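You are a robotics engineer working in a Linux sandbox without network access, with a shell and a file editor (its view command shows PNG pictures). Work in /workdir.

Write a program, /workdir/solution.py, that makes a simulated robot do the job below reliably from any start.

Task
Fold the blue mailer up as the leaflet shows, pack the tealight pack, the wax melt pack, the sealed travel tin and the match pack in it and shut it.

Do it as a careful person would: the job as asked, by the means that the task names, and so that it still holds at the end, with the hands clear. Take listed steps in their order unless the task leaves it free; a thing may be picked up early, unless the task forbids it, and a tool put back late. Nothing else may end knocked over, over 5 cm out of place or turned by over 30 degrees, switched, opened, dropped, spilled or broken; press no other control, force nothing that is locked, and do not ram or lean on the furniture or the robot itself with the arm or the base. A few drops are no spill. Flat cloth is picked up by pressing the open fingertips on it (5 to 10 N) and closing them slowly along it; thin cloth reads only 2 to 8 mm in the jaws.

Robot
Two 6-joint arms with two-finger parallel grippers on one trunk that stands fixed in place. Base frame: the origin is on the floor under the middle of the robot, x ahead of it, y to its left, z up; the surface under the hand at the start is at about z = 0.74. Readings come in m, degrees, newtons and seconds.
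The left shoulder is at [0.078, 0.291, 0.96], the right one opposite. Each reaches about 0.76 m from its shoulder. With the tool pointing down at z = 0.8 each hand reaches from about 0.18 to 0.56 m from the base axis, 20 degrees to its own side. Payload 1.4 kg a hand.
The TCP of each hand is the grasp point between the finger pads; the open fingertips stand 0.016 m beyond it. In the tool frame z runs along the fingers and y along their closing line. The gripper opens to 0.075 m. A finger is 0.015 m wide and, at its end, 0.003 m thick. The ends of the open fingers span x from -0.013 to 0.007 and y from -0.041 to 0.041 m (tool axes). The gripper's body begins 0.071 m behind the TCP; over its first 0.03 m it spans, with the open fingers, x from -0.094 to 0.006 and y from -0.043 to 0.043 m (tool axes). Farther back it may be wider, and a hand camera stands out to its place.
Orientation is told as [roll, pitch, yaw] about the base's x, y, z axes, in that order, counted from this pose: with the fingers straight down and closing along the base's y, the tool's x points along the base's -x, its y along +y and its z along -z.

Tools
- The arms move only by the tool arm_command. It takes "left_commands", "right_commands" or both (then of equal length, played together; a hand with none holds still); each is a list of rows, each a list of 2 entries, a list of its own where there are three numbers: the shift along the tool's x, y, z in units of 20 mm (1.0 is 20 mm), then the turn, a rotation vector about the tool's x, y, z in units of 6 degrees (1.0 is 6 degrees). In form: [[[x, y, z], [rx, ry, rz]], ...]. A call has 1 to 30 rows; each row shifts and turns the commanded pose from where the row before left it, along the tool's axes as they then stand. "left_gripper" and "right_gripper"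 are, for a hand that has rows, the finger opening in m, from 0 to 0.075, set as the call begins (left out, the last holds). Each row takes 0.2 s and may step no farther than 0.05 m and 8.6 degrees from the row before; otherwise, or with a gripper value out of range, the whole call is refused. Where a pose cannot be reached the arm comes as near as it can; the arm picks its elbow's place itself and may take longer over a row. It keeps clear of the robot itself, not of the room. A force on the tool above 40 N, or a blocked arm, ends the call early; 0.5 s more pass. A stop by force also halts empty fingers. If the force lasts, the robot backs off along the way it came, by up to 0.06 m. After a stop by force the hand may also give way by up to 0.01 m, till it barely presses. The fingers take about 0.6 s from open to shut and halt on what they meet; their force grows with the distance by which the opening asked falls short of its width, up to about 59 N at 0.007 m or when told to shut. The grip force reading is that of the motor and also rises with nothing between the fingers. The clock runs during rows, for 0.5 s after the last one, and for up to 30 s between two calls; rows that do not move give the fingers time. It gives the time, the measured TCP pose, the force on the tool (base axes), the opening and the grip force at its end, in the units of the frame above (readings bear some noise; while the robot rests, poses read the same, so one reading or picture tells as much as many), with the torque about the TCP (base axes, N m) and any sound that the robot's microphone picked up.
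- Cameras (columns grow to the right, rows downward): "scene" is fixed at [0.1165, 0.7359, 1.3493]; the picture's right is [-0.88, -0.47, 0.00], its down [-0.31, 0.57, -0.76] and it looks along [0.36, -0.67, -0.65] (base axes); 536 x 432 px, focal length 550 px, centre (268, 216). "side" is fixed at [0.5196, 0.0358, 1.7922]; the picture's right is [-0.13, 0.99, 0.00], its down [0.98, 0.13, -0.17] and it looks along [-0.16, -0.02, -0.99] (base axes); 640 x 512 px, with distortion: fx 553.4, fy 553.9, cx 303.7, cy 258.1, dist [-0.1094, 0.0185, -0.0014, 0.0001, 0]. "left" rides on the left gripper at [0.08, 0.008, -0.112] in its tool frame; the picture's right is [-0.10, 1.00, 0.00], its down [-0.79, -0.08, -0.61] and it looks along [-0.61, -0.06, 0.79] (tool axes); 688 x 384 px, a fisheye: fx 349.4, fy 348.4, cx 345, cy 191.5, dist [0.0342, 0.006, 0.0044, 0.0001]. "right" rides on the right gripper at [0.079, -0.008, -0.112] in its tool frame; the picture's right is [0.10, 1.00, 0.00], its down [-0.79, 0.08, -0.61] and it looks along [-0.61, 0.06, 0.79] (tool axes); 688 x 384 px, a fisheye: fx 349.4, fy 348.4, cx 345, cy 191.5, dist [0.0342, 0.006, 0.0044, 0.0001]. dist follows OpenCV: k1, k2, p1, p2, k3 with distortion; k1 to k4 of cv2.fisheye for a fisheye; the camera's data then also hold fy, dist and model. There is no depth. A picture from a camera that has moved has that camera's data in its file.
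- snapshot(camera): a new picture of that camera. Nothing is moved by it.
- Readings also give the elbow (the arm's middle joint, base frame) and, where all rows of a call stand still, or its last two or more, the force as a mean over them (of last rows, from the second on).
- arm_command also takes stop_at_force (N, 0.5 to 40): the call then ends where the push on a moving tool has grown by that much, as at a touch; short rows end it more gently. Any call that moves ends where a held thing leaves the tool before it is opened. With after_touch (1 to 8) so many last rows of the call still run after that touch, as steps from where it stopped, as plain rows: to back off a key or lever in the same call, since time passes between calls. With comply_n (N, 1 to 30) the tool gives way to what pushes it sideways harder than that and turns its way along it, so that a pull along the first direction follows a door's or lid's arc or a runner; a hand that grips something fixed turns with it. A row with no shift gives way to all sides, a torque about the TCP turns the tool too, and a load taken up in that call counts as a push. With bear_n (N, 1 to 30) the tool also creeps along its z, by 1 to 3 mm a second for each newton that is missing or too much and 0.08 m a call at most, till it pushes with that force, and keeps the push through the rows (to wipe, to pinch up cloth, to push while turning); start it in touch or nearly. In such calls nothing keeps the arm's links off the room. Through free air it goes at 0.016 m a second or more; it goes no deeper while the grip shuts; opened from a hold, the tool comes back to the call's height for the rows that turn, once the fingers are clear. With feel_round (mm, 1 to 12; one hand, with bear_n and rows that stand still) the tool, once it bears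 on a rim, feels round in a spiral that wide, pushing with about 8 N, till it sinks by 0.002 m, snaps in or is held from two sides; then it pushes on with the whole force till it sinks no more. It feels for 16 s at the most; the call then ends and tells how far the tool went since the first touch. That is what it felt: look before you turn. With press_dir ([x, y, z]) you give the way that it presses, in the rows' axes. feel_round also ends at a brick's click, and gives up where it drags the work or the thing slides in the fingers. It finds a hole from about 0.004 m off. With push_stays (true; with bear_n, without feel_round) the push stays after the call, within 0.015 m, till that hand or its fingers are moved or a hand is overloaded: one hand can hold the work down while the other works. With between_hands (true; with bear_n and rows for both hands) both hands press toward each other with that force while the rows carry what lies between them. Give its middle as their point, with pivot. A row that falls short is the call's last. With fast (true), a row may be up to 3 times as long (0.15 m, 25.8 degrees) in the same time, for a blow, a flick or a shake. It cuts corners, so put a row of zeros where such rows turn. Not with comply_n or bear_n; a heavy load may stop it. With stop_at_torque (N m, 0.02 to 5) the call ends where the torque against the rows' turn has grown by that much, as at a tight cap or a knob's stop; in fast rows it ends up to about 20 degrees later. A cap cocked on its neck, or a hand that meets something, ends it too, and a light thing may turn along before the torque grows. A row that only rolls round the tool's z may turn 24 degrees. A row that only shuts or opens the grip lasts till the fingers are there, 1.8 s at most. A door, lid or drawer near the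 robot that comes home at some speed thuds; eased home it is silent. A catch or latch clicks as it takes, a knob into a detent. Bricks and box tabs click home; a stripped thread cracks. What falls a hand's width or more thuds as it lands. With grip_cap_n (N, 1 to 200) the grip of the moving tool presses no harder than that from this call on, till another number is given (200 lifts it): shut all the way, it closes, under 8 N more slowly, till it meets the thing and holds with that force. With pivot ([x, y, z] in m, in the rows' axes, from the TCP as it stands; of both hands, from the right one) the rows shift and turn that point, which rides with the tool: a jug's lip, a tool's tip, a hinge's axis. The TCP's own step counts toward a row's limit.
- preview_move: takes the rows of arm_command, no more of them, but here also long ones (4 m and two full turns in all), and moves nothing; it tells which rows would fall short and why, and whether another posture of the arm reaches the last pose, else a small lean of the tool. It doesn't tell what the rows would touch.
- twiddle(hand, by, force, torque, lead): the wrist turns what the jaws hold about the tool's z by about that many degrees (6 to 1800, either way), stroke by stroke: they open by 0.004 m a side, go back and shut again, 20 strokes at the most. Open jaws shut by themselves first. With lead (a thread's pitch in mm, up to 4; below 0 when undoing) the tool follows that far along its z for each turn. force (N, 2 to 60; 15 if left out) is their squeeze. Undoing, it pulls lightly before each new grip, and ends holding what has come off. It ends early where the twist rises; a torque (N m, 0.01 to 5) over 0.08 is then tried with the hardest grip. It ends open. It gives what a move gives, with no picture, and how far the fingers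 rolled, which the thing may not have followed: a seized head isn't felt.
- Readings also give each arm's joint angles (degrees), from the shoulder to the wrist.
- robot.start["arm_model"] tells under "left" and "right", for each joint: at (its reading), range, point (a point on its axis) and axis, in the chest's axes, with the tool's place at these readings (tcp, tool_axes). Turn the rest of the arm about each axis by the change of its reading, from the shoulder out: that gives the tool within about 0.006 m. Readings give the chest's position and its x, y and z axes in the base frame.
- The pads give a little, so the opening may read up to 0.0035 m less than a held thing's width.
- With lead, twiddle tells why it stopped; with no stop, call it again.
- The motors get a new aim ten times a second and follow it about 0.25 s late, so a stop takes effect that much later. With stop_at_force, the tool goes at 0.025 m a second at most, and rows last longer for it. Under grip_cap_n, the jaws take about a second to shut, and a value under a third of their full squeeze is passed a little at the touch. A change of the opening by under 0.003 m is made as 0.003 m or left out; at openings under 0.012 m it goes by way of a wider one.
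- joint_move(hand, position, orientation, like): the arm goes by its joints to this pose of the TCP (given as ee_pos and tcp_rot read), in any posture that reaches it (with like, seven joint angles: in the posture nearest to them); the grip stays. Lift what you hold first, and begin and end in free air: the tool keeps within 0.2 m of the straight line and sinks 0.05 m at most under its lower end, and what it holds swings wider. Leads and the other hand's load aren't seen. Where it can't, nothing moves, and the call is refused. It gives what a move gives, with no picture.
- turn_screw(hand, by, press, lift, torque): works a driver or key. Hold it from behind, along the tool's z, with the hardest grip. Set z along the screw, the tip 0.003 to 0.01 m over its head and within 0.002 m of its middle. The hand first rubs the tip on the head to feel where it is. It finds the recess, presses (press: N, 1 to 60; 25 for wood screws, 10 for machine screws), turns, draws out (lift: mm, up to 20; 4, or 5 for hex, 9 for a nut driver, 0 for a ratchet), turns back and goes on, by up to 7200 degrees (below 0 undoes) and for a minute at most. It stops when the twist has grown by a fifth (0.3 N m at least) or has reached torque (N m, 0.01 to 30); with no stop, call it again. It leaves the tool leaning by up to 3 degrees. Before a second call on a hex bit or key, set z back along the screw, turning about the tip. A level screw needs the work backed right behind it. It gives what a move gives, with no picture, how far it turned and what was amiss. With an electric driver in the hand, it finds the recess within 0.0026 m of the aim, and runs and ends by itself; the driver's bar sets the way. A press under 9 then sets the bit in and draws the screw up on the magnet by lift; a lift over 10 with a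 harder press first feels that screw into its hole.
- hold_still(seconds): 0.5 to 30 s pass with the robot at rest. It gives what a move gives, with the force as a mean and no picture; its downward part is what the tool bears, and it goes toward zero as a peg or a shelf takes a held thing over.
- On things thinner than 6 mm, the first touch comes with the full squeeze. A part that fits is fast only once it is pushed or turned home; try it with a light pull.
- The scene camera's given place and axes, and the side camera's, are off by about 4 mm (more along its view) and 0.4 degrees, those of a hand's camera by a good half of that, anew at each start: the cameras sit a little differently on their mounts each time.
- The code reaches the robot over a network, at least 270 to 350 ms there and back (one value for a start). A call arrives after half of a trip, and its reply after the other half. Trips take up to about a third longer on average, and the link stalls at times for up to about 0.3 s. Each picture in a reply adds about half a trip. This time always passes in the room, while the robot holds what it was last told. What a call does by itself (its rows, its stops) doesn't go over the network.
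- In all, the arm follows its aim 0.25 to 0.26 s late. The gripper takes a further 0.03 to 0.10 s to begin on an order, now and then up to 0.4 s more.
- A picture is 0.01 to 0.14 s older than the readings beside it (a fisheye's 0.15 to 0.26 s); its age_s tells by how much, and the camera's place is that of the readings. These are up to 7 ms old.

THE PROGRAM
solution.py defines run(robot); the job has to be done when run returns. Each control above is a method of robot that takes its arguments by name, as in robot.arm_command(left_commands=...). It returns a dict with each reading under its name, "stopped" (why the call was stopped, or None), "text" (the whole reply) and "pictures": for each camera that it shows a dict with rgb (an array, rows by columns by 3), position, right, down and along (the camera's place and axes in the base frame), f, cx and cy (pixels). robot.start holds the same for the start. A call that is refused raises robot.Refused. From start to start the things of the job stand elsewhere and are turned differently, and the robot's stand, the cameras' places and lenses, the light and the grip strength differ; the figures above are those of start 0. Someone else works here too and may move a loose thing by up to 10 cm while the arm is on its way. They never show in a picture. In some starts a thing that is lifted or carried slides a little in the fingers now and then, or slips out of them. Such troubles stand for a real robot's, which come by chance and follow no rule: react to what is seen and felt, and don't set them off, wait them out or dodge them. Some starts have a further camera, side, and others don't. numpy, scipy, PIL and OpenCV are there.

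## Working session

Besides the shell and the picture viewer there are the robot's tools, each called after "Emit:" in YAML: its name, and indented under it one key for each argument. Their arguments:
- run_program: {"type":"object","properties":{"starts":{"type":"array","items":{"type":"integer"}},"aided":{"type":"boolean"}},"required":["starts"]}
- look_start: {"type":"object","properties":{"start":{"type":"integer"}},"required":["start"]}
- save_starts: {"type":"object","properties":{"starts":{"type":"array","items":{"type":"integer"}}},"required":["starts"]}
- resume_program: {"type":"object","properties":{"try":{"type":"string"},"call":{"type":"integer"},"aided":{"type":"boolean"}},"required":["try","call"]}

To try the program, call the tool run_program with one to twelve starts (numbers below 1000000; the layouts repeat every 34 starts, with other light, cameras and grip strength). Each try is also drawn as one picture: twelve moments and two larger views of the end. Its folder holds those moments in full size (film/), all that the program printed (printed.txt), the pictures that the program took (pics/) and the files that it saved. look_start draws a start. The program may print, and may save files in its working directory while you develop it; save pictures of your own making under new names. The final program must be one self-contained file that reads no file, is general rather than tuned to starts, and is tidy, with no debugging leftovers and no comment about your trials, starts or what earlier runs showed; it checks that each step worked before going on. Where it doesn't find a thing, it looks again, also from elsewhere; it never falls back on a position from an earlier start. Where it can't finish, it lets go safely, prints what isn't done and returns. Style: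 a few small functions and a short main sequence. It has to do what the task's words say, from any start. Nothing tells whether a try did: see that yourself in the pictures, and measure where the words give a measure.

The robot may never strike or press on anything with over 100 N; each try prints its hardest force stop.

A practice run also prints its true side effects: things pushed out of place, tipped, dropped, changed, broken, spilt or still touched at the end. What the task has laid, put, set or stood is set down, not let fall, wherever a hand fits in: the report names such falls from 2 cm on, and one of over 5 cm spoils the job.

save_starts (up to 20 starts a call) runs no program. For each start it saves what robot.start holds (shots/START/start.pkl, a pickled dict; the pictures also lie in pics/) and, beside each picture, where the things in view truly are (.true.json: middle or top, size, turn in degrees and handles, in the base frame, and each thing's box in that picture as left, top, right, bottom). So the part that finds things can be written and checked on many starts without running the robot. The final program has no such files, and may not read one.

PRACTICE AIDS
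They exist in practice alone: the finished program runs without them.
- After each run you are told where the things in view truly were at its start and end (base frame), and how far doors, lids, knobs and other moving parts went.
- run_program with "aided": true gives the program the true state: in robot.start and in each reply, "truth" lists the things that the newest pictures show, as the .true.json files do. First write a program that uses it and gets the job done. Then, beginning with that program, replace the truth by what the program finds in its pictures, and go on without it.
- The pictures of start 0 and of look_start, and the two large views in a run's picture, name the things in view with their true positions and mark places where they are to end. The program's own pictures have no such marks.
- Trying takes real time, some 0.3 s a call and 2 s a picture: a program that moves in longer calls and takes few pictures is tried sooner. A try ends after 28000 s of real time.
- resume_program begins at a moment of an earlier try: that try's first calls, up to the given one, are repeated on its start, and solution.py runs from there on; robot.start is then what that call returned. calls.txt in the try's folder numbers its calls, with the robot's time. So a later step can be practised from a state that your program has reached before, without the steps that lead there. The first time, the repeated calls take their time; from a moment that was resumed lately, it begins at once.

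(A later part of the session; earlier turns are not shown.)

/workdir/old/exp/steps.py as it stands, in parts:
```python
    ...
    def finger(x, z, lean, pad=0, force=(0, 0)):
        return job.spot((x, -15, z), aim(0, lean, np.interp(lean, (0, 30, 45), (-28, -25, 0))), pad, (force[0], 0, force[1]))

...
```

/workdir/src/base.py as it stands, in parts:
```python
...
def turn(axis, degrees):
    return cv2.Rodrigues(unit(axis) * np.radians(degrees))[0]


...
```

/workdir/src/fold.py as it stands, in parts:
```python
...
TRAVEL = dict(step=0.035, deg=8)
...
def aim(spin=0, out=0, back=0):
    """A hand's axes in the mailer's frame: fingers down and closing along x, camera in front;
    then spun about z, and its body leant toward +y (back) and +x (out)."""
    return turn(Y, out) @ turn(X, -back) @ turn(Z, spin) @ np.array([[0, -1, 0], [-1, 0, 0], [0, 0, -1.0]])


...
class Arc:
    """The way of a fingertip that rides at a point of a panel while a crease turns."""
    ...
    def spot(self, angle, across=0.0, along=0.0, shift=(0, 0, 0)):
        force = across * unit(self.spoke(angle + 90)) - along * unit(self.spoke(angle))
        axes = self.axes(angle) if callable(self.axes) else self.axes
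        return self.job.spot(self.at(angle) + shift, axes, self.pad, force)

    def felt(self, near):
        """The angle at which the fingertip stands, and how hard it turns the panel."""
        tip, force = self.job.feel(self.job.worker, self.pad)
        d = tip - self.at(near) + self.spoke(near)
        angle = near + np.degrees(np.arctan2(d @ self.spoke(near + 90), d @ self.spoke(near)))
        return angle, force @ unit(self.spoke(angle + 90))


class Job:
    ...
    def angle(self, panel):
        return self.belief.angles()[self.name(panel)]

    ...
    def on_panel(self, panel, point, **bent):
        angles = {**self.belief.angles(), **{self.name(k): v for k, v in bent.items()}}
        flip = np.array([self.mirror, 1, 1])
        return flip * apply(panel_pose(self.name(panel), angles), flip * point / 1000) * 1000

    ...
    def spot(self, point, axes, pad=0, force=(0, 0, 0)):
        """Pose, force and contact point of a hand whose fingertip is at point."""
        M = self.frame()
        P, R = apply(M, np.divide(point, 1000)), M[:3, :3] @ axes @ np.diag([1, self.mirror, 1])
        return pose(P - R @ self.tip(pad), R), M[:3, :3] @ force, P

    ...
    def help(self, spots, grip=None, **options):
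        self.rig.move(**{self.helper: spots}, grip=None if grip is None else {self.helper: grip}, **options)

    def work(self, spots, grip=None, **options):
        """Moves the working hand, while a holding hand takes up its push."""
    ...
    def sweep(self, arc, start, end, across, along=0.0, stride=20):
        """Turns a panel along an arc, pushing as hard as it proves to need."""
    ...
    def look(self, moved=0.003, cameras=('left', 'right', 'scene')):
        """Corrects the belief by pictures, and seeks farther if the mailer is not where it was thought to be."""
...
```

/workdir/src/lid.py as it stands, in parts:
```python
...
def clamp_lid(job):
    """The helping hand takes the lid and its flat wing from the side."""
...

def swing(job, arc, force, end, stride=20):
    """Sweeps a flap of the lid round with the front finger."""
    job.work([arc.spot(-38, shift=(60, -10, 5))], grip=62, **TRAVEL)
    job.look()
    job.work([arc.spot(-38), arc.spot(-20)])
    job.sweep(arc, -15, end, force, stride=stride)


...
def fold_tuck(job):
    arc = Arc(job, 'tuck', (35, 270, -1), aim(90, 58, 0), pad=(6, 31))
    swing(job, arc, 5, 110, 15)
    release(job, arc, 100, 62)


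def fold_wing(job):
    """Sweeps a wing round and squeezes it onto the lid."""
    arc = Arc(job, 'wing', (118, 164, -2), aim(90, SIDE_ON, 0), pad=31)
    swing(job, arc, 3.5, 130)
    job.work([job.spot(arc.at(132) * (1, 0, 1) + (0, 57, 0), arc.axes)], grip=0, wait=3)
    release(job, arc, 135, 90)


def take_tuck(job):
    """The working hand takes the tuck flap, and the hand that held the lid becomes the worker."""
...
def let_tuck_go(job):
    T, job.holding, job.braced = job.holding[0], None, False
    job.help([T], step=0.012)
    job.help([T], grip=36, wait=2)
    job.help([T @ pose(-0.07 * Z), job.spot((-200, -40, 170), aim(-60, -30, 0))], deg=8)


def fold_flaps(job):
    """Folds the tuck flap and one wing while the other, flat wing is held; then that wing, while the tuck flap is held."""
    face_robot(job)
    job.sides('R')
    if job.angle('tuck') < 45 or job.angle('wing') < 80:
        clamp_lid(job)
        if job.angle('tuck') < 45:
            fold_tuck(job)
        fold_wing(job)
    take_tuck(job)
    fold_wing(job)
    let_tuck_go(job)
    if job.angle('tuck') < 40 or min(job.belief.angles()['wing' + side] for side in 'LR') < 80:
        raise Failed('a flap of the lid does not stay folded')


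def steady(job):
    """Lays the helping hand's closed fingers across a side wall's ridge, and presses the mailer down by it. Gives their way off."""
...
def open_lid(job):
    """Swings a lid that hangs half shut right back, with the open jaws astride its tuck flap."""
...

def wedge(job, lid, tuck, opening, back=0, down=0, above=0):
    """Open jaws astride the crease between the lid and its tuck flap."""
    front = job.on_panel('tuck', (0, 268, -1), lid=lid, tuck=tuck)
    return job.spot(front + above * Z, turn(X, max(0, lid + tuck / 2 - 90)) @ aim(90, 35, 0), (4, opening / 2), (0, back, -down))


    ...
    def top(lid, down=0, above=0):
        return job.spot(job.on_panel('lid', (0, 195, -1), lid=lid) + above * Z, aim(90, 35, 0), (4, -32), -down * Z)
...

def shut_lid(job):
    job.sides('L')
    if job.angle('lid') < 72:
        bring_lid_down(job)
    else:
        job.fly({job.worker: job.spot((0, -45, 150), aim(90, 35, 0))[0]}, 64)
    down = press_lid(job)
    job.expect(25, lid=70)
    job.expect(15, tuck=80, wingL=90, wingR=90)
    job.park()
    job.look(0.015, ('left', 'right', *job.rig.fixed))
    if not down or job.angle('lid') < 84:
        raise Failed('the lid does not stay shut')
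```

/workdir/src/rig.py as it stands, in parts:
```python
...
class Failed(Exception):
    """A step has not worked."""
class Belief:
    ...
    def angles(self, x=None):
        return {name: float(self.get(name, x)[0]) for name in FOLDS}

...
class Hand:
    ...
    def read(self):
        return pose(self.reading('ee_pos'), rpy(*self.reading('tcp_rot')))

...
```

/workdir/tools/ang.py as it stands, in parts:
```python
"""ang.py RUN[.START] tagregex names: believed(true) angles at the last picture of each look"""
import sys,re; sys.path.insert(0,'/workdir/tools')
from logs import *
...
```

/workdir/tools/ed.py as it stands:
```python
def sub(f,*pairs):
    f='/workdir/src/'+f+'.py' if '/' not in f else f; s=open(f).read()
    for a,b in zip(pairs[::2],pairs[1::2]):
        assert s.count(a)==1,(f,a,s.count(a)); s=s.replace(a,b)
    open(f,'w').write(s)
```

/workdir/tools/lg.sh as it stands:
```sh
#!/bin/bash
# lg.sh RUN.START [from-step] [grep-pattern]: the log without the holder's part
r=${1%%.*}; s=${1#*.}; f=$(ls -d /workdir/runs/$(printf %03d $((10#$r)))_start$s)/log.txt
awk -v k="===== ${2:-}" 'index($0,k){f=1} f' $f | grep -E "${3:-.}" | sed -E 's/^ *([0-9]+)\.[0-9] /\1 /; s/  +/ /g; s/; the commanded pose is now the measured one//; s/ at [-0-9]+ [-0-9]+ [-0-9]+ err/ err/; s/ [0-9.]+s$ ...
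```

```bash
cd /workdir; cat > /tmp/p2.py <<'E'
import sys; sys.path.insert(0,'/workdir/tools')
from ed import sub
s=open('/workdir/src/lid.py').read()
a=s.index('def wedge('); b=s.index('def shut_lid(')
s=s[:a]+'''def wedge(job, lid, tuck, opening, inward=0.0, closing=0.0, deeper=0.0):
    """Open jaws astride the crease between the lid and its tuck flap, pushing toward the lid's hinge and round it."""
    tilt = turn(X, max(0, lid + tuck / 2 - 90))
    front = job.on_panel('tuck', (0, 268, -1), lid=lid, tuck=tuck) - deeper * tilt @ Z
    return job.spot(front, tilt @ aim(90, 35, 0), (4, opening / 2), turn(X, lid) @ (0, -closing, -inward))


def felt_lid(job):
    """The angles of the lid and its tuck flap, from where the fingertips stand on them."""
    half = job.rig.hands[job.worker].opening() / 2
    lid = Arc(job, 'lid', (0, 195, -1), None, pad=(4, -half)).felt(50)[0]
    return lid, Arc(job, 'tuck', (0, 268, -1), None, pad=(4, half), lid=lid).felt(115)[0]


def on_lid(job, lid, down=0.0, above=0.0, opening=64, tilt=0):
    """The back finger on the lid's top."""
    return job.spot(job.on_panel('lid', (0, 195, -1), lid=lid) + above * Z, turn(X, tilt) @ aim(90, 35, 0), (4, -opening / 2), -down * Z)


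def bring_lid_down(job):
    """Folds the tuck flap under between the open jaws, and leads it in behind the front wall."""
    job.work([job.spot((190, -20, 190), aim(90, 40, 0))], grip=45, **TRAVEL)
    way_off = steady(job)
    if job.angle('lid') > 20:
        open_lid(job)
    lid, tuck = job.angle('lid'), job.angle('tuck')
    job.work([job.spot((150, 30, 235), aim(90, 45, 0)), wedge(job, lid, tuck, 45, deeper=-28)], grip=45, **TRAVEL)
    job.work([wedge(job, lid, tuck, 45, deeper=-10), wedge(job, lid, tuck, 45, 1), wedge(job, max(lid + 5, 3), 85, 45, 4),
              wedge(job, max(lid + 8, 15), 108, 45, 5)], step=0.008)
    closing, deeper = 0.3, 0.0
    for goal in (20, 24, 28, 31, 34, 39, 45, 52, 58, 64, 69, 72):
        if goal > 50 and job.holding:
            job.holding = None
            job.help(way_off, step=0.015)
        opening, fold = (45, 113) if goal < 30 else (40, 120)
        inward = np.interp(goal, (35, 52), (4.5 + 0.3 * deeper, 2 + 0.1 * deeper))
        job.work([wedge(job, goal, fold, opening, inward, closing, deeper)], grip=opening, step=0.005)
        lid, tuck = felt_lid(job)
        closing = np.clip(closing + 0.09 * (goal - lid), -2, 4)
        deeper = np.clip(deeper + 0.35 * (fold - tuck), -6, 12)
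    job.work([on_lid(job, lid, 4, 0, 40, tilt) for lid, tilt in ((73, 36), (76, 18), (78, 0))], step=0.006)


def press_lid(job):
    """Presses the lid home with one finger. Tells whether it went all the way down."""
    job.work([on_lid(job, 78, 4)], grip=64, step=0.008)
    lid = felt_lid(job)[0]
    if lid > 62:
        job.work([on_lid(job, 90, 4), on_lid(job, 90, 12)], step=0.008, wait=10)
        lid = felt_lid(job)[0]
    job.work([on_lid(job, a) for a in np.linspace(lid, min(lid, 60), 3)] + [on_lid(job, min(lid, 60), above=80)], step=0.008)
    return lid > 84


'''+s[b:]
open('/workdir/src/lid.py','w').write(s)
sub('lid','''def swing(job, arc, force, end, stride=20):
    """Sweeps a flap of the lid round with the front finger."""
    job.work([arc.spot(-38, shift=(60, -10, 5))], grip=62, **TRAVEL)
    job.look()
    job.work([arc.spot(-38), arc.spot(-20)])
    job.sweep(arc, -15, end, force, stride=stride)
''','''def get_behind(job, arc):
    """Sets the front finger behind a flap of the lid. Gives the angle at which it stands."""
    start = max(job.angle(arc.crease), 0) - 38
    job.work([arc.spot(start, shift=(60, -10, 5))], grip=62, **TRAVEL)
    job.look()
    job.work([arc.spot(start), arc.spot(start + 18)])
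    return start + 23
''','''    arc = Arc(job, 'tuck', (35, 270, -1), aim(90, 58, 0), pad=(6, 31))
    swing(job, arc, 5, 110, 15)
''','''    arc = Arc(job, 'tuck', (35, 268, -1), aim(90, 58, 0), pad=(6, 31))
    job.sweep(arc, get_behind(job, arc), 110, 5, 1.3, stride=15)
''','''    swing(job, arc, 3.5, 130)
''','''    job.sweep(arc, get_behind(job, arc), 130, 3.5)
''','''def fold_flaps(job):
''','''def fold_till(job, fold, flap, rest):
    """Folds a flap again and again till it rests at that angle."""
    for _ in range(3):
        if job.angle(flap) < rest:
            fold(job)
    if job.angle(flap) < rest - 8:
        raise Failed('the lid\\'s %s does not stay folded' % flap)


def fold_flaps(job):
''','''    if job.angle('tuck') < 45 or job.angle('wing') < 80:
        clamp_lid(job)
        if job.angle('tuck') < 45:
            fold_tuck(job)
        fold_wing(job)
    take_tuck(job)
    fold_wing(job)
    let_tuck_go(job)
    if job.angle('tuck') < 40 or min(job.belief.angles()['wing' + side] for side in 'LR') < 80:
        raise Failed('a flap of the lid does not stay folded')
''','''    if job.angle('wingL') < 30 and (job.angle('tuck') < 48 or job.angle('wingR') < 82):
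        clamp_lid(job)
        fold_till(job, fold_tuck, 'tuck', 48)
        fold_till(job, fold_wing, 'wing', 82)
    take_tuck(job)
    fold_till(job, fold_wing, 'wing', 82)
    let_tuck_go(job)
''')
E
python3 /tmp/p2.py; grep -h "LOOK release" runs/06[16]*/log.txt | grep -o "\(tuck\|wing.\)=[0-9-]*([0-9-]*)" | sort | uniq -c | tr '\n' ' '; W=170 tools/lg.sh 066.26 fold_sides | head -40
```

```text
433 c237 ===== fold_sides
437 c238 carry | L -42 -47 28 e 2 0 3 F 0.3 0.1 -1.3 w2.3
439 c239 bear | L -44 -63 28 e 5 -2 3 F 0.3 0.9 -11.5 w2.3
439 c242 #79 LOOK fold_sides n413 ag0.98 err -5 -5 -1 front=94(90) fearL=81(96) fearR=81(97)
443 c243 right_back | L -48 -58 28 e 3 -0 3 F 0.5 1.0 -11.7 w2.3 | R 100 78 85 e 1 2 -0 F -0.3 0.0 -0.1 w74.9
447 c244 right_back | L -48 -58 29 e 3 -0 4 F 0.5 1.8 -13.3 w2.3 | R 98 19 84 e -0 -2 -1 F 0.2 -1.2 0.2 w74.9
449 c245 right_back | L -48 -58 29 e 3 0 4 F 0.6 1.0 -11.8 w2.3 | R 159 47 89 e -2 -1 3 F -0.3 0.0 -0.3 w74.9
449 c248 #82 LOOK right_back n480 ag0.98 err -5 -5 -1 front=94(90) fearL=81(96)
454 c249 roll_side | L -47 -58 29 e 4 -0 4 F 0.7 1.1 -12.1 w2.3 | R 263 -14 52 e -2 1 2 F 0.3 -0.3 0.1 w0.0
456 c250 heel | L -61 -61 52 e -2 -3 -4 F -0.2 -0.6 1.5 w2.3
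459 c251 roll_side | R 186 -17 9 e 1 -2 -1 F -0.3 0.2 0.4 w0.0
461 c252 bear | L -53 -58 29 e -2 0 4 F 0.9 1.5 -19.1 w2.3
463 c253 roll_side | L -52 -58 29 e -2 0 4 F 1.9 1.8 -21.6 w2.3 | R 159 -17 72 e -5 -2 3 F -0.2 -0.2 1.4 w0.0
463 c256 #85 LOOK roll_side n413 ag0.97 err -5 -5 0 fearL=81(96) outerR=42(41) topR=8(8) innerR=7(7) fearR=80(97)
469 c257 roll_side | L -63 -55 29 e -17 5 4 F 4.0 1.8 -22.3 w2.3 | R 85 -5 72 e 6 10 6 F -3.9 0.1 -4.8 w45.6
471 c258 roll_side | L -62 -55 29 e -17 5 4 F 3.4 1.7 -22.2 w2.3 | R 67 -13 32 e -8 2 2 F 1.2 0.2 -2.9 w45.6
473 c259 latch_side | L -62 -55 29 e -17 5 4 F 3.4 1.7 -22.2 w2.3 | R 71 -12 30 e -8 3 6 F 0.2 1.0 -4.0 w31.5
474 c260 latch_side | L -62 -55 29 e -17 5 4 F 3.4 1.7 -22.2 w2.3 | R 72 -16 16 e -8 -1 2 F 0.5 0.6 -4.6 w31.5
476 c261 latch_side | L -62 -54 29 e -17 5 4 F 3.4 1.6 -22.0 w2.3 | R 81 -15 16 e -7 0 4 F -0.3 1.4 -2.7 w8.7
477 c262 latch_side | L -62 -54 29 e -17 5 4 F 3.4 1.6 -22.0 w2.3 | R 80 -14 16 e -10 1 2 F 0.6 0.1 -0.2 w13.7
479 c263 latch_side | L -62 -54 29 e -17 5 4 F 3.4 1.6 -22.0 w2.3 | R 82 -14 16 e -8 1 2 F 0.4 0.4 -0.6 w9.1
482 c264 latch_side | L -62 -54 29 e -16 5 4 F 3.4 1.6 -21.9 w2.3 | R 80 -17 16 e -10 -2 4 F 0.2 1.2 -19.7 w8.7
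486 c265 latch_side | L -62 -54 29 e -16 5 4 F 3.4 1.6 -21.9 w2.3 | R 82 -14 16 e -8 1 4 F 0.3 0.9 -1.9 w8.7
487 c266 latch_side | L -62 -54 29 e -16 5 4 F 3.4 1.5 -21.9 w2.3 | R 81 -15 16 e -9 0 2 F 0.8 0.4 -0.3 w14.1
488 c267 latch_side | L -61 -54 29 e -16 5 4 F 3.4 1.6 -21.9 w2.3 | R 82 -15 16 e -8 0 2 F 0.7 0.3 -0.4 w9.5
492 c268 latch_side | L -61 -54 29 e -16 6 4 F 3.3 1.5 -21.8 w2.3 | R 81 -17 15 e -9 -2 3 F 0.2 1.2 -19.4 w9.5
495 c269 latch_side | L -61 -54 29 e -16 5 4 F 3.3 1.5 -21.9 w2.3 | R 82 -15 15 e -8 -0 3 F 0.6 0.8 -1.4 w9.5
496 c270 latch_side | L -61 -54 29 e -16 5 4 F 3.3 1.5 -21.9 w2.3 | R 82 -15 15 e -8 0 1 F 0.9 0.2 -0.0 w14.4
497 c271 latch_side | L -61 -54 29 e -16 5 4 F 3.3 1.6 -21.8 w2.3 | R 82 -15 16 e -8 0 2 F 0.8 0.1 -0.2 w9.5
501 c272 latch_side | L -61 -54 29 e -16 5 4 F 3.2 1.5 -21.5 w2.3 | R 82 -19 13 e -8 -4 1 F 0.4 0.8 -22.7 w9.1
505 c273 latch_side | L -61 -54 29 e -16 5 4 F 3.3 1.5 -21.6 w2.3 | R 82 -15 15 e -8 0 3 F 0.6 0.8 -1.3 w9.1
506 c274 latch_side | L -61 -54 29 e -16 5 4 F 3.3 1.5 -21.6 w2.3 | R 82 -16 15 e -8 -1 1 F 1.0 0.2 0.3 w14.4
508 c275 latch_side | L -61 -54 29 e -16 5 4 F 3.3 1.5 -21.6 w2.3 | R 82 -15 15 e -8 -0 1 F 0.8 0.3 0.0 w9.9
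512 c276 latch_side | L -61 -54 29 e -16 5 4 F 3.2 1.4 -21.5 w2.3 | R 82 -19 11 e -8 -4 -1 F 0.7 0.5 -21.4 w9.9
515 c277 latch_side | L -61 -54 29 e -16 5 4 F 3.2 1.5 -21.6 w2.3 | R 83 -15 13 e -7 0 1 F 1.2 0.5 0.2 w9.9
517 c278 latch_side | L -61 -54 29 e -16 5 4 F 3.2 1.5 -21.6 w2.3 | R 83 -15 12 e -7 -0 -2 F 1.4 -0.0 1.5 w14.1
519 c279 latch_side | L -61 -54 29 e -15 5 4 F 3.2 1.4 -21.5 w2.3 | R 83 -16 13 e -7 -1 -1 F 1.1 0.1 1.2 w8.7
523 c280 latch_side | L -60 -54 29 e -15 5 4 F 3.2 1.4 -21.3 w2.3 | R 83 -21 11 e -7 -6 -1 F 0.6 0.4 -25.7 w8.7
527 c281 latch_side | L -60 -55 29 e -15 5 4 F 3.2 1.4 -21.4 w2.3 | R 83 -17 13 e -7 -2 1 F 0.7 0.9 -0.5 w8.7
529 c282 latch_side | L -60 -55 29 e -15 5 4 F 3.2 1.4 -21.4 w2.3 | R 83 -17 13 e -7 -2 1 F 0.8 0.7 -0.3 w34.6
```

```bash
cd /workdir; cat tools/ang.py | head -20; python3 tools/ang.py 066 'right_back|push_back' back lid | cut -c1-200; W=150 tools/lg.sh 066.26 raise_back | tail -32
```

```text
"""ang.py RUN[.START] tagregex names: believed(true) angles at the last picture of each look"""
import sys,re; sys.path.insert(0,'/workdir/tools')
from logs import *
from main import Belief
SH={'front wall': 'front', 'back wall': 'back', 'lid': 'lid', 'tuck flap': 'tuck'}
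for s,n in (('L','left'),('R','right')):
    for k,v in {'front ear':'fear','back ear':'bear','outer wall':'outer','wall top':'top','inner wall':'inner','lid wing':'wing'}.items(): SH[n+' '+k]=v+s
run,_,st=sys.argv[1].partition('.')
for d in sorted(glob.glob('/workdir/runs/%03d_start%s'%(int(run),st or '*'))):
    o=''
    for l in open(d+'/log.txt'):
        m=re.search(r'#(\d+) LOOK (\S+)',l)
        if m and re.search(sys.argv[2],m[2]):
            n=int(m[1]); A={}
            for i in (n-2,n-1,n):
                for t in pickle.load(open(d+'/log_%03d.pkl'%i,'rb'))['truth'] or []:
                    if t['name'][12:] in SH and 'now' in t: A[SH[t['name'][12:]]]=t['now']
            try: B=Belief(); B.x=pickle.load(open(d+'/log_%03d.pkl'%(n+1),'rb'))['x']
            except FileNotFoundError: continue
            o+=' ['+m[2].split('/')[-1][:9]+''.join(' %.0f(%s)'%(B.angles()[k],'%.0f'%A[k] if k in A else '?') for k in sys.argv[3:])+']'
start1  [push_back 92(92) -3(-2)] [right_bac 91(?) -2(?)]
start11  [push_back 86(86) 2(2)] [right_bac 88(?) 2(?)]
start12  [push_back 88(88) -2(-1)] [right_bac 88(?) -1(?)]
start13  [push_back 88(89) 0(1)] [right_bac 90(?) 4(?)]
start2  [push_back 88(88) 5(6)] [right_bac 88(?) 6(?)]
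start26  [push_back 97(98) -1(-1)] [right_bac 91(?) 2(?)] [right_bac 91(?) 1(?)] [right_bac 91(?) 1(?)] [right_bac 91(?) 2(?)]
start4  [push_back 90(90) -2(-1)] [right_bac 91(?) 1(?)]
start5  [push_back 87(87) 1(1)] [right_bac 88(?) 3(?)]
start6  [push_back 87(87) -1(1)] [right_bac 87(?) 1(?)]
start7  [push_back 87(86) 4(4)] [right_bac 87(?) 6(?)]
start8  [push_back 87(86) 1(2)] [right_bac 88(?) 4(?)]
start9  [push_back 91(91) -2(-2)] [right_bac 92(?) 3(?)]
713 c390 #124 LOOK regain n827 ag0.97 err -5 -6 -1 fearL=82(96) outerR=47(48) topR=102(42) innerR=92(66) fearR=80(95)
719 c391 stand_by | R 171 -41 110 e 1 -1 0 F -0.3 0.2 -0.3 w49.8
722 c392 hover | L -52 -60 86 e -2 -2 1 F 0.5 0.0 -0.8 w40.3
722 c395 #127 LOOK hover n303 ag0.98 err -6 -5 -1 front=86(82) fearL=82(96) bearL=102(98) topR=102(42) innerR=92(66) fearR=80(95)
726 c396 pinch | L -50 -57 27 e -0 1 2 F 0.6 -0.2 -0.9 w40.3
728 c397 pinch | L -51 -58 26 e -1 0 1 F 0.8 0.0 -1.0 w2.3
730 c398 bear | L -50 -58 26 e -0 -0 1 F 0.7 0.7 -11.2 w2.3
732 c399 carry | L -52 -56 27 e -3 -0 2 F 0.7 -0.0 -1.4 w2.3
734 c400 bear | L -52 -59 26 e -2 -1 1 F 0.6 1.0 -11.4 w2.3
734 c403 #130 LOOK fold_sides n278 ag0.98 err -5 -5 0 front=89(90) fearL=82(96) bearL=102(98) topR=102(42) innerR=92(66) fearR=80(95)
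738 c404 right_back | L -49 -58 26 e -1 -1 1 F 0.6 0.9 -11.2 w2.3 | R 100 54 84 e 1 -1 -2 F 0.1 -0.2 0.4 w74.9
741 c405 right_back | L -49 -58 26 e -1 -1 1 F 0.7 1.8 -12.7 w2.3 | R 100 17 83 e 2 -2 -3 F 0.4 -1.7 0.5 w74.9
744 c406 right_back | L -49 -59 26 e -1 -2 1 F 0.6 0.9 -11.2 w2.3 | R 160 48 87 e -0 0 2 F -0.2 -0.2 -0.2 w74.9
744 c409 #133 LOOK right_back n348 ag0.98 err -5 -5 0 fearL=82(96) bearL=103(98) topR=102(42) innerR=92(66) bearR=100(93)
749 c410 roll_side | L -50 -58 26 e -1 -1 1 F 0.7 0.9 -11.3 w2.3 | R 264 -14 52 e -1 1 2 F 0.4 -0.6 -0.0 w0.0
751 c411 heel | L -59 -59 52 e -2 -2 -4 F 0.2 -0.1 1.3 w2.3
754 c412 roll_side | R 186 -17 7 e 1 -2 -3 F 0.3 -0.0 0.7 w0.0
756 c413 bear | L -52 -58 26 e -4 -1 1 F 0.7 1.3 -17.8 w2.3
758 c414 roll_side | L -51 -59 26 e -2 -2 1 F 1.6 1.5 -20.1 w2.3 | R 156 -15 75 e -9 0 6 F 0.8 -0.7 1.0 w0.0
758 c417 #136 LOOK roll_side n334 ag0.98 err -6 -5 0 fearL=82(96) bearL=102(98) topR=15(42) innerR=14(66) fearR=80(95) bearR=100(93)
764 c418 roll_side | L -50 -58 26 e -4 -1 1 F 1.3 1.4 -18.0 w2.3 | R 81 -18 71 e 2 -3 5 F -3.1 2.2 -6.7 w45.6
766 c419 roll_side | L -48 -59 26 e -3 -1 1 F 0.7 1.3 -17.7 w2.3 | R 78 -18 60 e 3 -3 30 F -2.8 6.9 -19.5 w45.6
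768 c420 latch_side | L -48 -58 26 e -3 -1 1 F 0.7 1.3 -17.7 w2.3 | R 84 -18 60 e 5 -3 36 F -4.2 8.5 -22.4 w31.9
769 c421 latch_side | L -48 -58 26 e -3 -1 1 F 0.7 1.3 -17.6 w2.3 | R 84 -19 60 e 4 -4 46 F -4.7 11.1 -29.8 w31.9
769 c421 !! WITHDRAW the jaws do not get down over a side wall
769 c422 #137 PEEK failed err -6 -5 0 front=89(90) back=91(?) fearL=82(96) bearL=102(98) outerR=90(53) topR=68(47) innerR=100(74) fearR=80(96) bearR=1
787 c429 fly | R 334 -142 176 e -0 -1 1 F -0.3 -0.1 -0.5 w49.8
787 c429 joint_move
792 c431 fly | L -322 -139 177 e 4 0 2 F -0.4 -0.1 -1.7 w20.1
792 c431 joint_move
793 c432 FAILED the jaws do not get down over a side wall
793 c435 #140 PEEK failed err -1 -6 0 front=89(?) back=91(?) fearL=82(92) bearL=102(?) outerR=90(46) topR=68(41) innerR=100(66) fearR=80(96) bearR=100
```

```bash
cd /workdir; for s in 26 9 1 11 7; do echo start $s; awk '/push_back_wall/{p=1} /LOOK push_back/{exit} p' runs/066_start$s/log.txt | grep -A1 "sweep" | grep -v "^--" | awk '/felt/{printf "%s %s;  ", $5, $6} /sweep/{for(i=1;i<=NF;i++) if($i=="|"&&$(i+3)+0>-10&&$(i+4)>15) printf "(%s %s e%s %s) ", $(i+3),$(i+4),$(i+7),$(i+8)}' | tail -c 420; echo; done
```

```text
start 26
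3;  147>145.9 T10.5;  10>20.5 T0.8;  (19 18 e-2 -1) 70>71.4 T0.8;  (14 21 e-2 2) 108>108.5 T1.9;  (12 17 e-5 -2) 88>92.9 T0.4;  (30 19 e-0 0) 145>142.4 T1.0;  (31 21 e1 2) 145>145.8 T1.6;  35>36.7 T1.0;  95>94.2 T1.0;  145>149.4 T0.5;  10>13.9 T0.2;  (21 17 e0 -2) 70>68.8 T0.6;  (16 21 e-0 1) 108>108.7 T1.2;  (14 17 e-3 -2) 88>92.9 T-0.5;  (30 20 e0 2) 145>145.6 T1.3;  35>36.9 T1.6;  95>102.9 T1.4;  145>153.0 T0.3;  
start 9
 T11.7;  147>145.0 T12.4;  147>145.4 T12.9;  147>146.5 T13.2;  10>18.8 T0.9;  70>72.1 T-0.5;  (14 17 e-2 -2) 108>107.1 T0.7;  (13 16 e-3 -3) 88>93.3 T-1.4;  (28 18 e-2 -0) 145>144.4 T0.6;  35>35.5 T0.9;  95>97.8 T0.8;  145>147.9 T0.1;  10>21.1 T0.5;  (20 17 e-1 -2) 70>65.9 T1.8;  (13 23 e-4 4) 108>110.1 T3.2;  (12 17 e-4 -3) 88>89.6 T-0.2;  (31 21 e1 3) 145>146.8 T0.3;  35>32.1 T0.7;  95>98.9 T0.9;  145>150.8 T0.2;  
start 1
 T4.4;  (58 96 e-2 3) (64 115 e2 7) 130>132.7 T4.4;  (86 104 e-6 -2) (47 184 e-2 -0) 5>14.1 T2.0;  (82 106 e2 -1) (48 184 e-1 -0) 25>21.6 T2.3;  (71 107 e2 -0) (48 184 e-0 -0) 45>41.3 T2.2;  (52 108 e-8 1) (47 184 e-1 -0) 65>71.4 T2.9;  (52 109 e-5 1) (48 185 e-1 0) 85>86.2 T3.1;  (54 110 e-2 3) (48 185 e-0 1) 105>104.9 T3.5;  (61 115 e0 7) (49 185 e0 0) 125>126.2 T4.5;  (66 115 e4 8) (47 185 e-1 1) 130>135.6 T3.8;  
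start 11
122.8 T2.8;  (59 90 e-1 -3) (64 110 e0 3) 130>130.0 T2.8;  (86 102 e-7 -4) (49 185 e0 -0) 5>17.1 T1.3;  (84 104 e4 -2) (49 185 e1 0) 25>19.5 T2.2;  (74 105 e4 -2) (50 185 e1 0) 45>38.5 T2.4;  (56 105 e-6 -2) (49 185 e1 1) 63>71.2 T2.1;  (55 106 e-2 -2) (49 185 e1 1) 83>85.7 T1.7;  (57 105 e0 -3) (49 185 e1 1) 103>100.2 T1.8;  (61 107 e-0 -0) (49 186 e1 1) 123>124.0 T2.4;  (64 108 e1 1) (49 185 e1 1) 130>129.7 T2.3;  
start 7
 147>145.9 T13.3;  10>15.7 T1.2;  (17 17 e-4 -2) 70>71.7 T1.3;  (14 21 e-2 1) 108>106.8 T3.1;  (13 18 e-4 -1) 88>92.4 T0.4;  (29 20 e-1 2) 145>143.4 T1.5;  (35 24 e5 6) 145>152.2 T1.2;  35>36.5 T0.6;  95>94.1 T1.2;  145>149.1 T0.6;  10>16.5 T1.4;  (16 17 e-5 -2) 70>76.6 T-0.5;  (14 18 e-2 -1) 108>107.2 T1.0;  (14 19 e-3 -1) 88>93.4 T0.5;  (30 20 e-0 2) 145>145.7 T2.0;  35>32.7 T1.6;  95>102.5 T1.3;  145>152.9 T0.3;  
```

```bash
cd /workdir; for s in 26 9 1 11 7 4; do echo start $s; awk '/LOOK push_back/{exit} /felt back 1[2-5]/{print last; print} {last=$0}' runs/066_start$s/log.txt | sed -e 's/^ *[0-9.]* c[0-9]* *//' -e 's/push_back_wall.sweep//' | paste - - | tail -9 | cut -c1-170; done
```

```text
start 26
  | L -3 -23 4 e -3 1 -0 F 0.9 7.1 -12.8 w0.0 | R 5 30 27 e 5 11 -5 F -0.2 -17.0 -20.4 w0.0	felt back 146>142.5 T26.5
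  | L -3 -23 4 e -3 1 -0 F 0.9 7.3 -12.8 w0.0 | R 5 30 27 e 5 10 -5 F -0.2 -17.0 -20.5 w0.0	felt back 146>142.7 T26.6
  | L -3 -23 4 e -3 1 -0 F 0.9 7.3 -12.8 w0.0 | R 5 30 27 e 5 10 -5 F -0.2 -17.0 -20.5 w0.0	felt back 146>142.7 T26.6
  | L -3 -23 4 e -3 1 -0 F 0.9 7.2 -12.8 w0.0 | R 5 30 27 e 5 10 -5 F -0.2 -17.0 -20.4 w0.0	felt back 146>142.9 T26.6
  | L -3 -23 4 e -3 1 -0 F 0.9 7.2 -12.8 w0.0 | R 5 30 27 e 5 10 -5 F -0.2 -17.0 -20.4 w0.0	felt back 146>142.9 T26.6
  | L -3 -23 4 e -3 1 -0 F 0.9 7.2 -12.8 w0.0 | R 5 30 26 e 5 10 -5 F -0.3 -17.0 -20.4 w0.0	felt back 146>143.2 T26.5
  | L -3 -23 4 e -3 1 -0 F 0.9 7.2 -12.8 w0.0 | R 5 30 26 e 5 10 -5 F -0.3 -17.0 -20.4 w0.0	felt back 146>143.2 T26.5
  | L -3 -23 4 e -3 1 -0 F 0.9 7.1 -12.7 w0.0 | R 5 30 26 e 5 10 -5 F -0.3 -17.0 -20.4 w0.0	felt back 146>143.2 T26.5
  | L -3 -23 4 e -3 1 -0 F 0.9 7.1 -12.7 w0.0 | R 5 30 26 e 5 10 -5 F -0.3 -17.0 -20.4 w0.0	felt back 146>143.2 T26.5
start 9
  | L -4 -23 4 e -4 1 0 F 1.0 1.0 -10.3 w0.0 | R -1 33 42 e -1 4 1 F 0.0 -3.5 -2.9 w0.0	felt back 131>126.9 T4.5
  | L -4 -23 4 e -4 1 0 F 0.9 1.1 -9.6 w0.0 | R -1 28 38 e -1 9 6 F 0.3 -5.4 -6.7 w0.0	felt back 146>133.8 T8.5
  | L -4 -23 4 e -4 1 0 F 1.1 2.5 -10.2 w0.0 | R -0 27 37 e -0 8 5 F -0.0 -7.3 -9.4 w0.0	felt back 146>135.0 T11.7
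  | L -3 -23 4 e -3 1 -0 F 1.1 3.5 -10.7 w0.0 | R 0 26 35 e 0 7 3 F -0.1 -8.6 -11.2 w0.0	felt back 146>138.4 T14.0
  | L -3 -23 4 e -3 1 -0 F 1.3 4.7 -11.1 w0.0 | R 1 26 35 e 1 6 3 F -0.1 -9.8 -13.0 w0.0	felt back 146>138.6 T16.2
  | L -3 -23 4 e -3 1 -0 F 1.2 5.3 -11.3 w0.0 | R 1 24 32 e 1 5 0 F -0.3 -10.2 -13.8 w0.0	felt back 146>141.9 T17.1
  | L -3 -24 4 e -3 0 -0 F 1.2 5.7 -11.5 w0.0 | R 2 24 32 e 2 5 0 F -0.4 -10.6 -14.4 w0.0	felt back 146>142.2 T17.8
  | L -3 -23 4 e -3 1 -0 F 1.2 5.7 -11.5 w0.0 | R 1 24 32 e 1 5 -0 F -0.5 -11.1 -14.8 w0.0	felt back 146>143.0 T18.4
  | L -3 -24 4 e -3 0 -0 F 1.1 5.9 -11.6 w0.0 | R 1 23 30 e 1 4 -2 F -0.6 -10.8 -14.7 w0.0	felt back 146>144.8 T18.2
start 1
  | L -4 -25 5 e -4 -1 1 F 1.0 2.6 -10.7 w0.0 | R -1 28 38 e -1 9 6 F 0.4 -5.7 -6.9 w0.0	felt back 146>133.6 T8.8
  | L -4 -25 4 e -4 -1 0 F 1.1 4.2 -11.3 w0.0 | R -0 28 37 e -0 8 5 F 0.1 -7.7 -9.7 w0.0	felt back 146>135.2 T12.2
  | L -4 -25 4 e -4 -1 0 F 0.8 4.4 -11.5 w0.0 | R 1 27 35 e 1 8 4 F -0.1 -9.3 -12.0 w0.0	felt back 146>136.5 T15.0
  | L -4 -25 4 e -4 -1 0 F 0.8 5.5 -12.0 w0.0 | R 1 27 35 e 1 7 3 F -0.3 -10.5 -14.0 w0.0	felt back 146>137.6 T17.3
  | L -4 -25 4 e -4 -1 0 F 0.8 6.2 -12.3 w0.0 | R 1 26 33 e 1 7 2 F -0.6 -11.3 -15.2 w0.0	felt back 146>139.4 T18.8
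  | L -4 -25 4 e -4 -1 0 F 0.8 6.8 -12.6 w0.0 | R 2 26 32 e 2 6 1 F -0.8 -11.9 -16.0 w0.0	felt back 146>140.5 T19.8
  | L -4 -25 4 e -4 -1 0 F 0.8 6.9 -12.6 w0.0 | R 2 25 32 e 2 6 -0 F -0.7 -12.3 -16.6 w0.0	felt back 146>141.6 T20.6
  | L -4 -25 4 e -4 -1 0 F 0.8 7.0 -12.6 w0.0 | R 2 25 31 e 2 5 -1 F -0.8 -12.5 -16.9 w0.0	felt back 146>143.2 T20.9
  | L -4 -25 4 e -4 -1 0 F 0.8 7.2 -12.7 w0.0 | R 2 24 30 e 2 5 -2 F -0.9 -12.4 -16.8 w0.0	felt back 146>144.7 T20.9
start 11
  | L 1 28 40 e 1 -0 -0 F -0.2 -3.0 -2.1 w0.0 | R -2 -24 7 e -2 0 3 F 1.2 2.7 -12.1 w0.0	felt back 132>132.5 T3.6
  | L 2 25 38 e 2 6 6 F 0.6 -5.2 -6.0 w0.0 | R -2 -24 7 e -2 0 3 F 0.9 2.0 -10.9 w0.0	felt back 146>136.3 T7.9
  | L 2 24 37 e 2 5 5 F 0.5 -7.1 -8.5 w0.0 | R -1 -24 7 e -1 -0 3 F 1.0 3.4 -11.5 w0.0	felt back 146>138.1 T11.0
  | L 3 23 35 e 3 4 3 F 0.6 -8.6 -10.3 w0.0 | R -1 -25 7 e -1 -1 3 F 1.1 4.5 -12.2 w0.0	felt back 146>140.4 T13.4
  | L 3 22 34 e 3 3 2 F 0.5 -9.3 -11.6 w0.0 | R -1 -25 7 e -1 -1 3 F 1.1 5.2 -12.4 w0.0	felt back 146>142.3 T14.9
  | L 3 22 33 e 3 2 1 F 0.4 -10.1 -12.4 w0.0 | R -1 -24 7 e -1 -0 3 F 1.1 5.5 -12.6 w0.0	felt back 146>143.3 T16.0
  | L 3 21 32 e 3 2 1 F 0.4 -10.4 -13.0 w0.0 | R -1 -25 7 e -1 -1 3 F 1.0 5.8 -12.8 w0.0	felt back 146>144.3 T16.6
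  | L 3 21 32 e 3 1 0 F 0.5 -10.8 -13.4 w0.0 | R -1 -25 7 e -1 -1 3 F 1.1 6.1 -12.9 w0.0	felt back 146>144.9 T17.2
start 7
  | L -0 -24 4 e -0 0 0 F -0.2 1.0 -10.1 w0.0 | R -1 33 37 e -1 5 -3 F 0.5 -4.0 -2.1 w0.0	felt back 132>129.8 T4.5
  | L -0 -24 4 e -0 0 0 F -0.3 0.7 -9.2 w0.0 | R -1 29 34 e -1 9 2 F 1.0 -6.0 -5.9 w0.0	felt back 146>136.5 T8.4
  | L -0 -24 4 e -0 -0 0 F -0.1 2.5 -9.7 w0.0 | R 0 28 34 e 0 9 2 F 1.0 -8.0 -8.7 w0.0	felt back 146>137.5 T11.8
  | L 0 -24 4 e 0 -0 -0 F -0.1 3.4 -10.0 w0.0 | R 0 27 32 e 0 8 0 F 1.0 -9.7 -10.8 w0.0	felt back 146>139.7 T14.5
  | L 0 -24 4 e 0 -0 -0 F -0.1 4.4 -10.4 w0.0 | R 1 25 30 e 1 6 -2 F 0.7 -10.4 -12.1 w0.0	felt back 146>142.8 T16.0
  | L 0 -24 4 e 0 -0 0 F -0.1 4.8 -10.6 w0.0 | R 1 26 30 e 1 6 -2 F 0.7 -11.4 -13.1 w0.0	felt back 146>143.0 T17.4
  | L 0 -25 4 e 0 -1 0 F -0.1 5.2 -10.8 w0.0 | R 1 25 29 e 1 6 -3 F 0.8 -11.9 -13.9 w0.0	felt back 146>144.6 T18.4
start 4
  | L 0 29 36 e 0 9 4 F 0.3 -5.1 -5.2 w0.0 | R -3 -24 3 e -3 -0 -1 F -0.0 0.7 -8.9 w0.0	felt back 146>134.4 T7.2
  | L 1 28 35 e 1 9 3 F -0.1 -6.9 -7.8 w0.0 | R -2 -24 4 e -2 -0 -0 F -0.1 1.9 -9.5 w0.0	felt back 146>136.3 T10.4
  | L 1 27 33 e 1 7 2 F -0.5 -8.0 -9.5 w0.0 | R -2 -24 4 e -2 -0 -0 F -0.2 3.0 -9.9 w0.0	felt back 146>138.7 T12.3
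  | L 2 27 33 e 2 8 1 F -0.4 -9.4 -11.1 w0.0 | R -2 -25 4 e -2 -1 -0 F -0.2 3.7 -10.3 w0.0	felt back 146>139.0 T14.5
  | L 2 27 32 e 2 7 0 F -0.6 -10.5 -12.4 w0.0 | R -2 -25 4 e -2 -1 -0 F -0.2 4.6 -10.6 w0.0	felt back 146>140.1 T16.2
  | L 2 26 31 e 2 6 -1 F -0.7 -11.3 -13.4 w0.0 | R -1 -25 4 e -1 -1 -0 F -0.2 5.0 -10.8 w0.0	felt back 146>141.9 T17.5
  | L 2 25 30 e 2 6 -2 F -1.0 -11.6 -13.9 w0.0 | R -1 -24 4 e -1 -0 -0 F -0.2 5.3 -10.9 w0.0	felt back 146>143.2 T18.1
  | L 2 25 29 e 2 6 -3 F -0.9 -12.0 -14.2 w0.0 | R -2 -24 4 e -2 -0 -0 F -0.1 5.5 -10.9 w0.0	felt back 146>143.8 T18.6
  | L 2 25 29 e 2 5 -3 F -1.1 -12.0 -14.3 w0.0 | R -2 -24 4 e -2 -0 -0 F -0.1 5.6 -10.9 w0.0	felt back 146>145.2 T18.6
```

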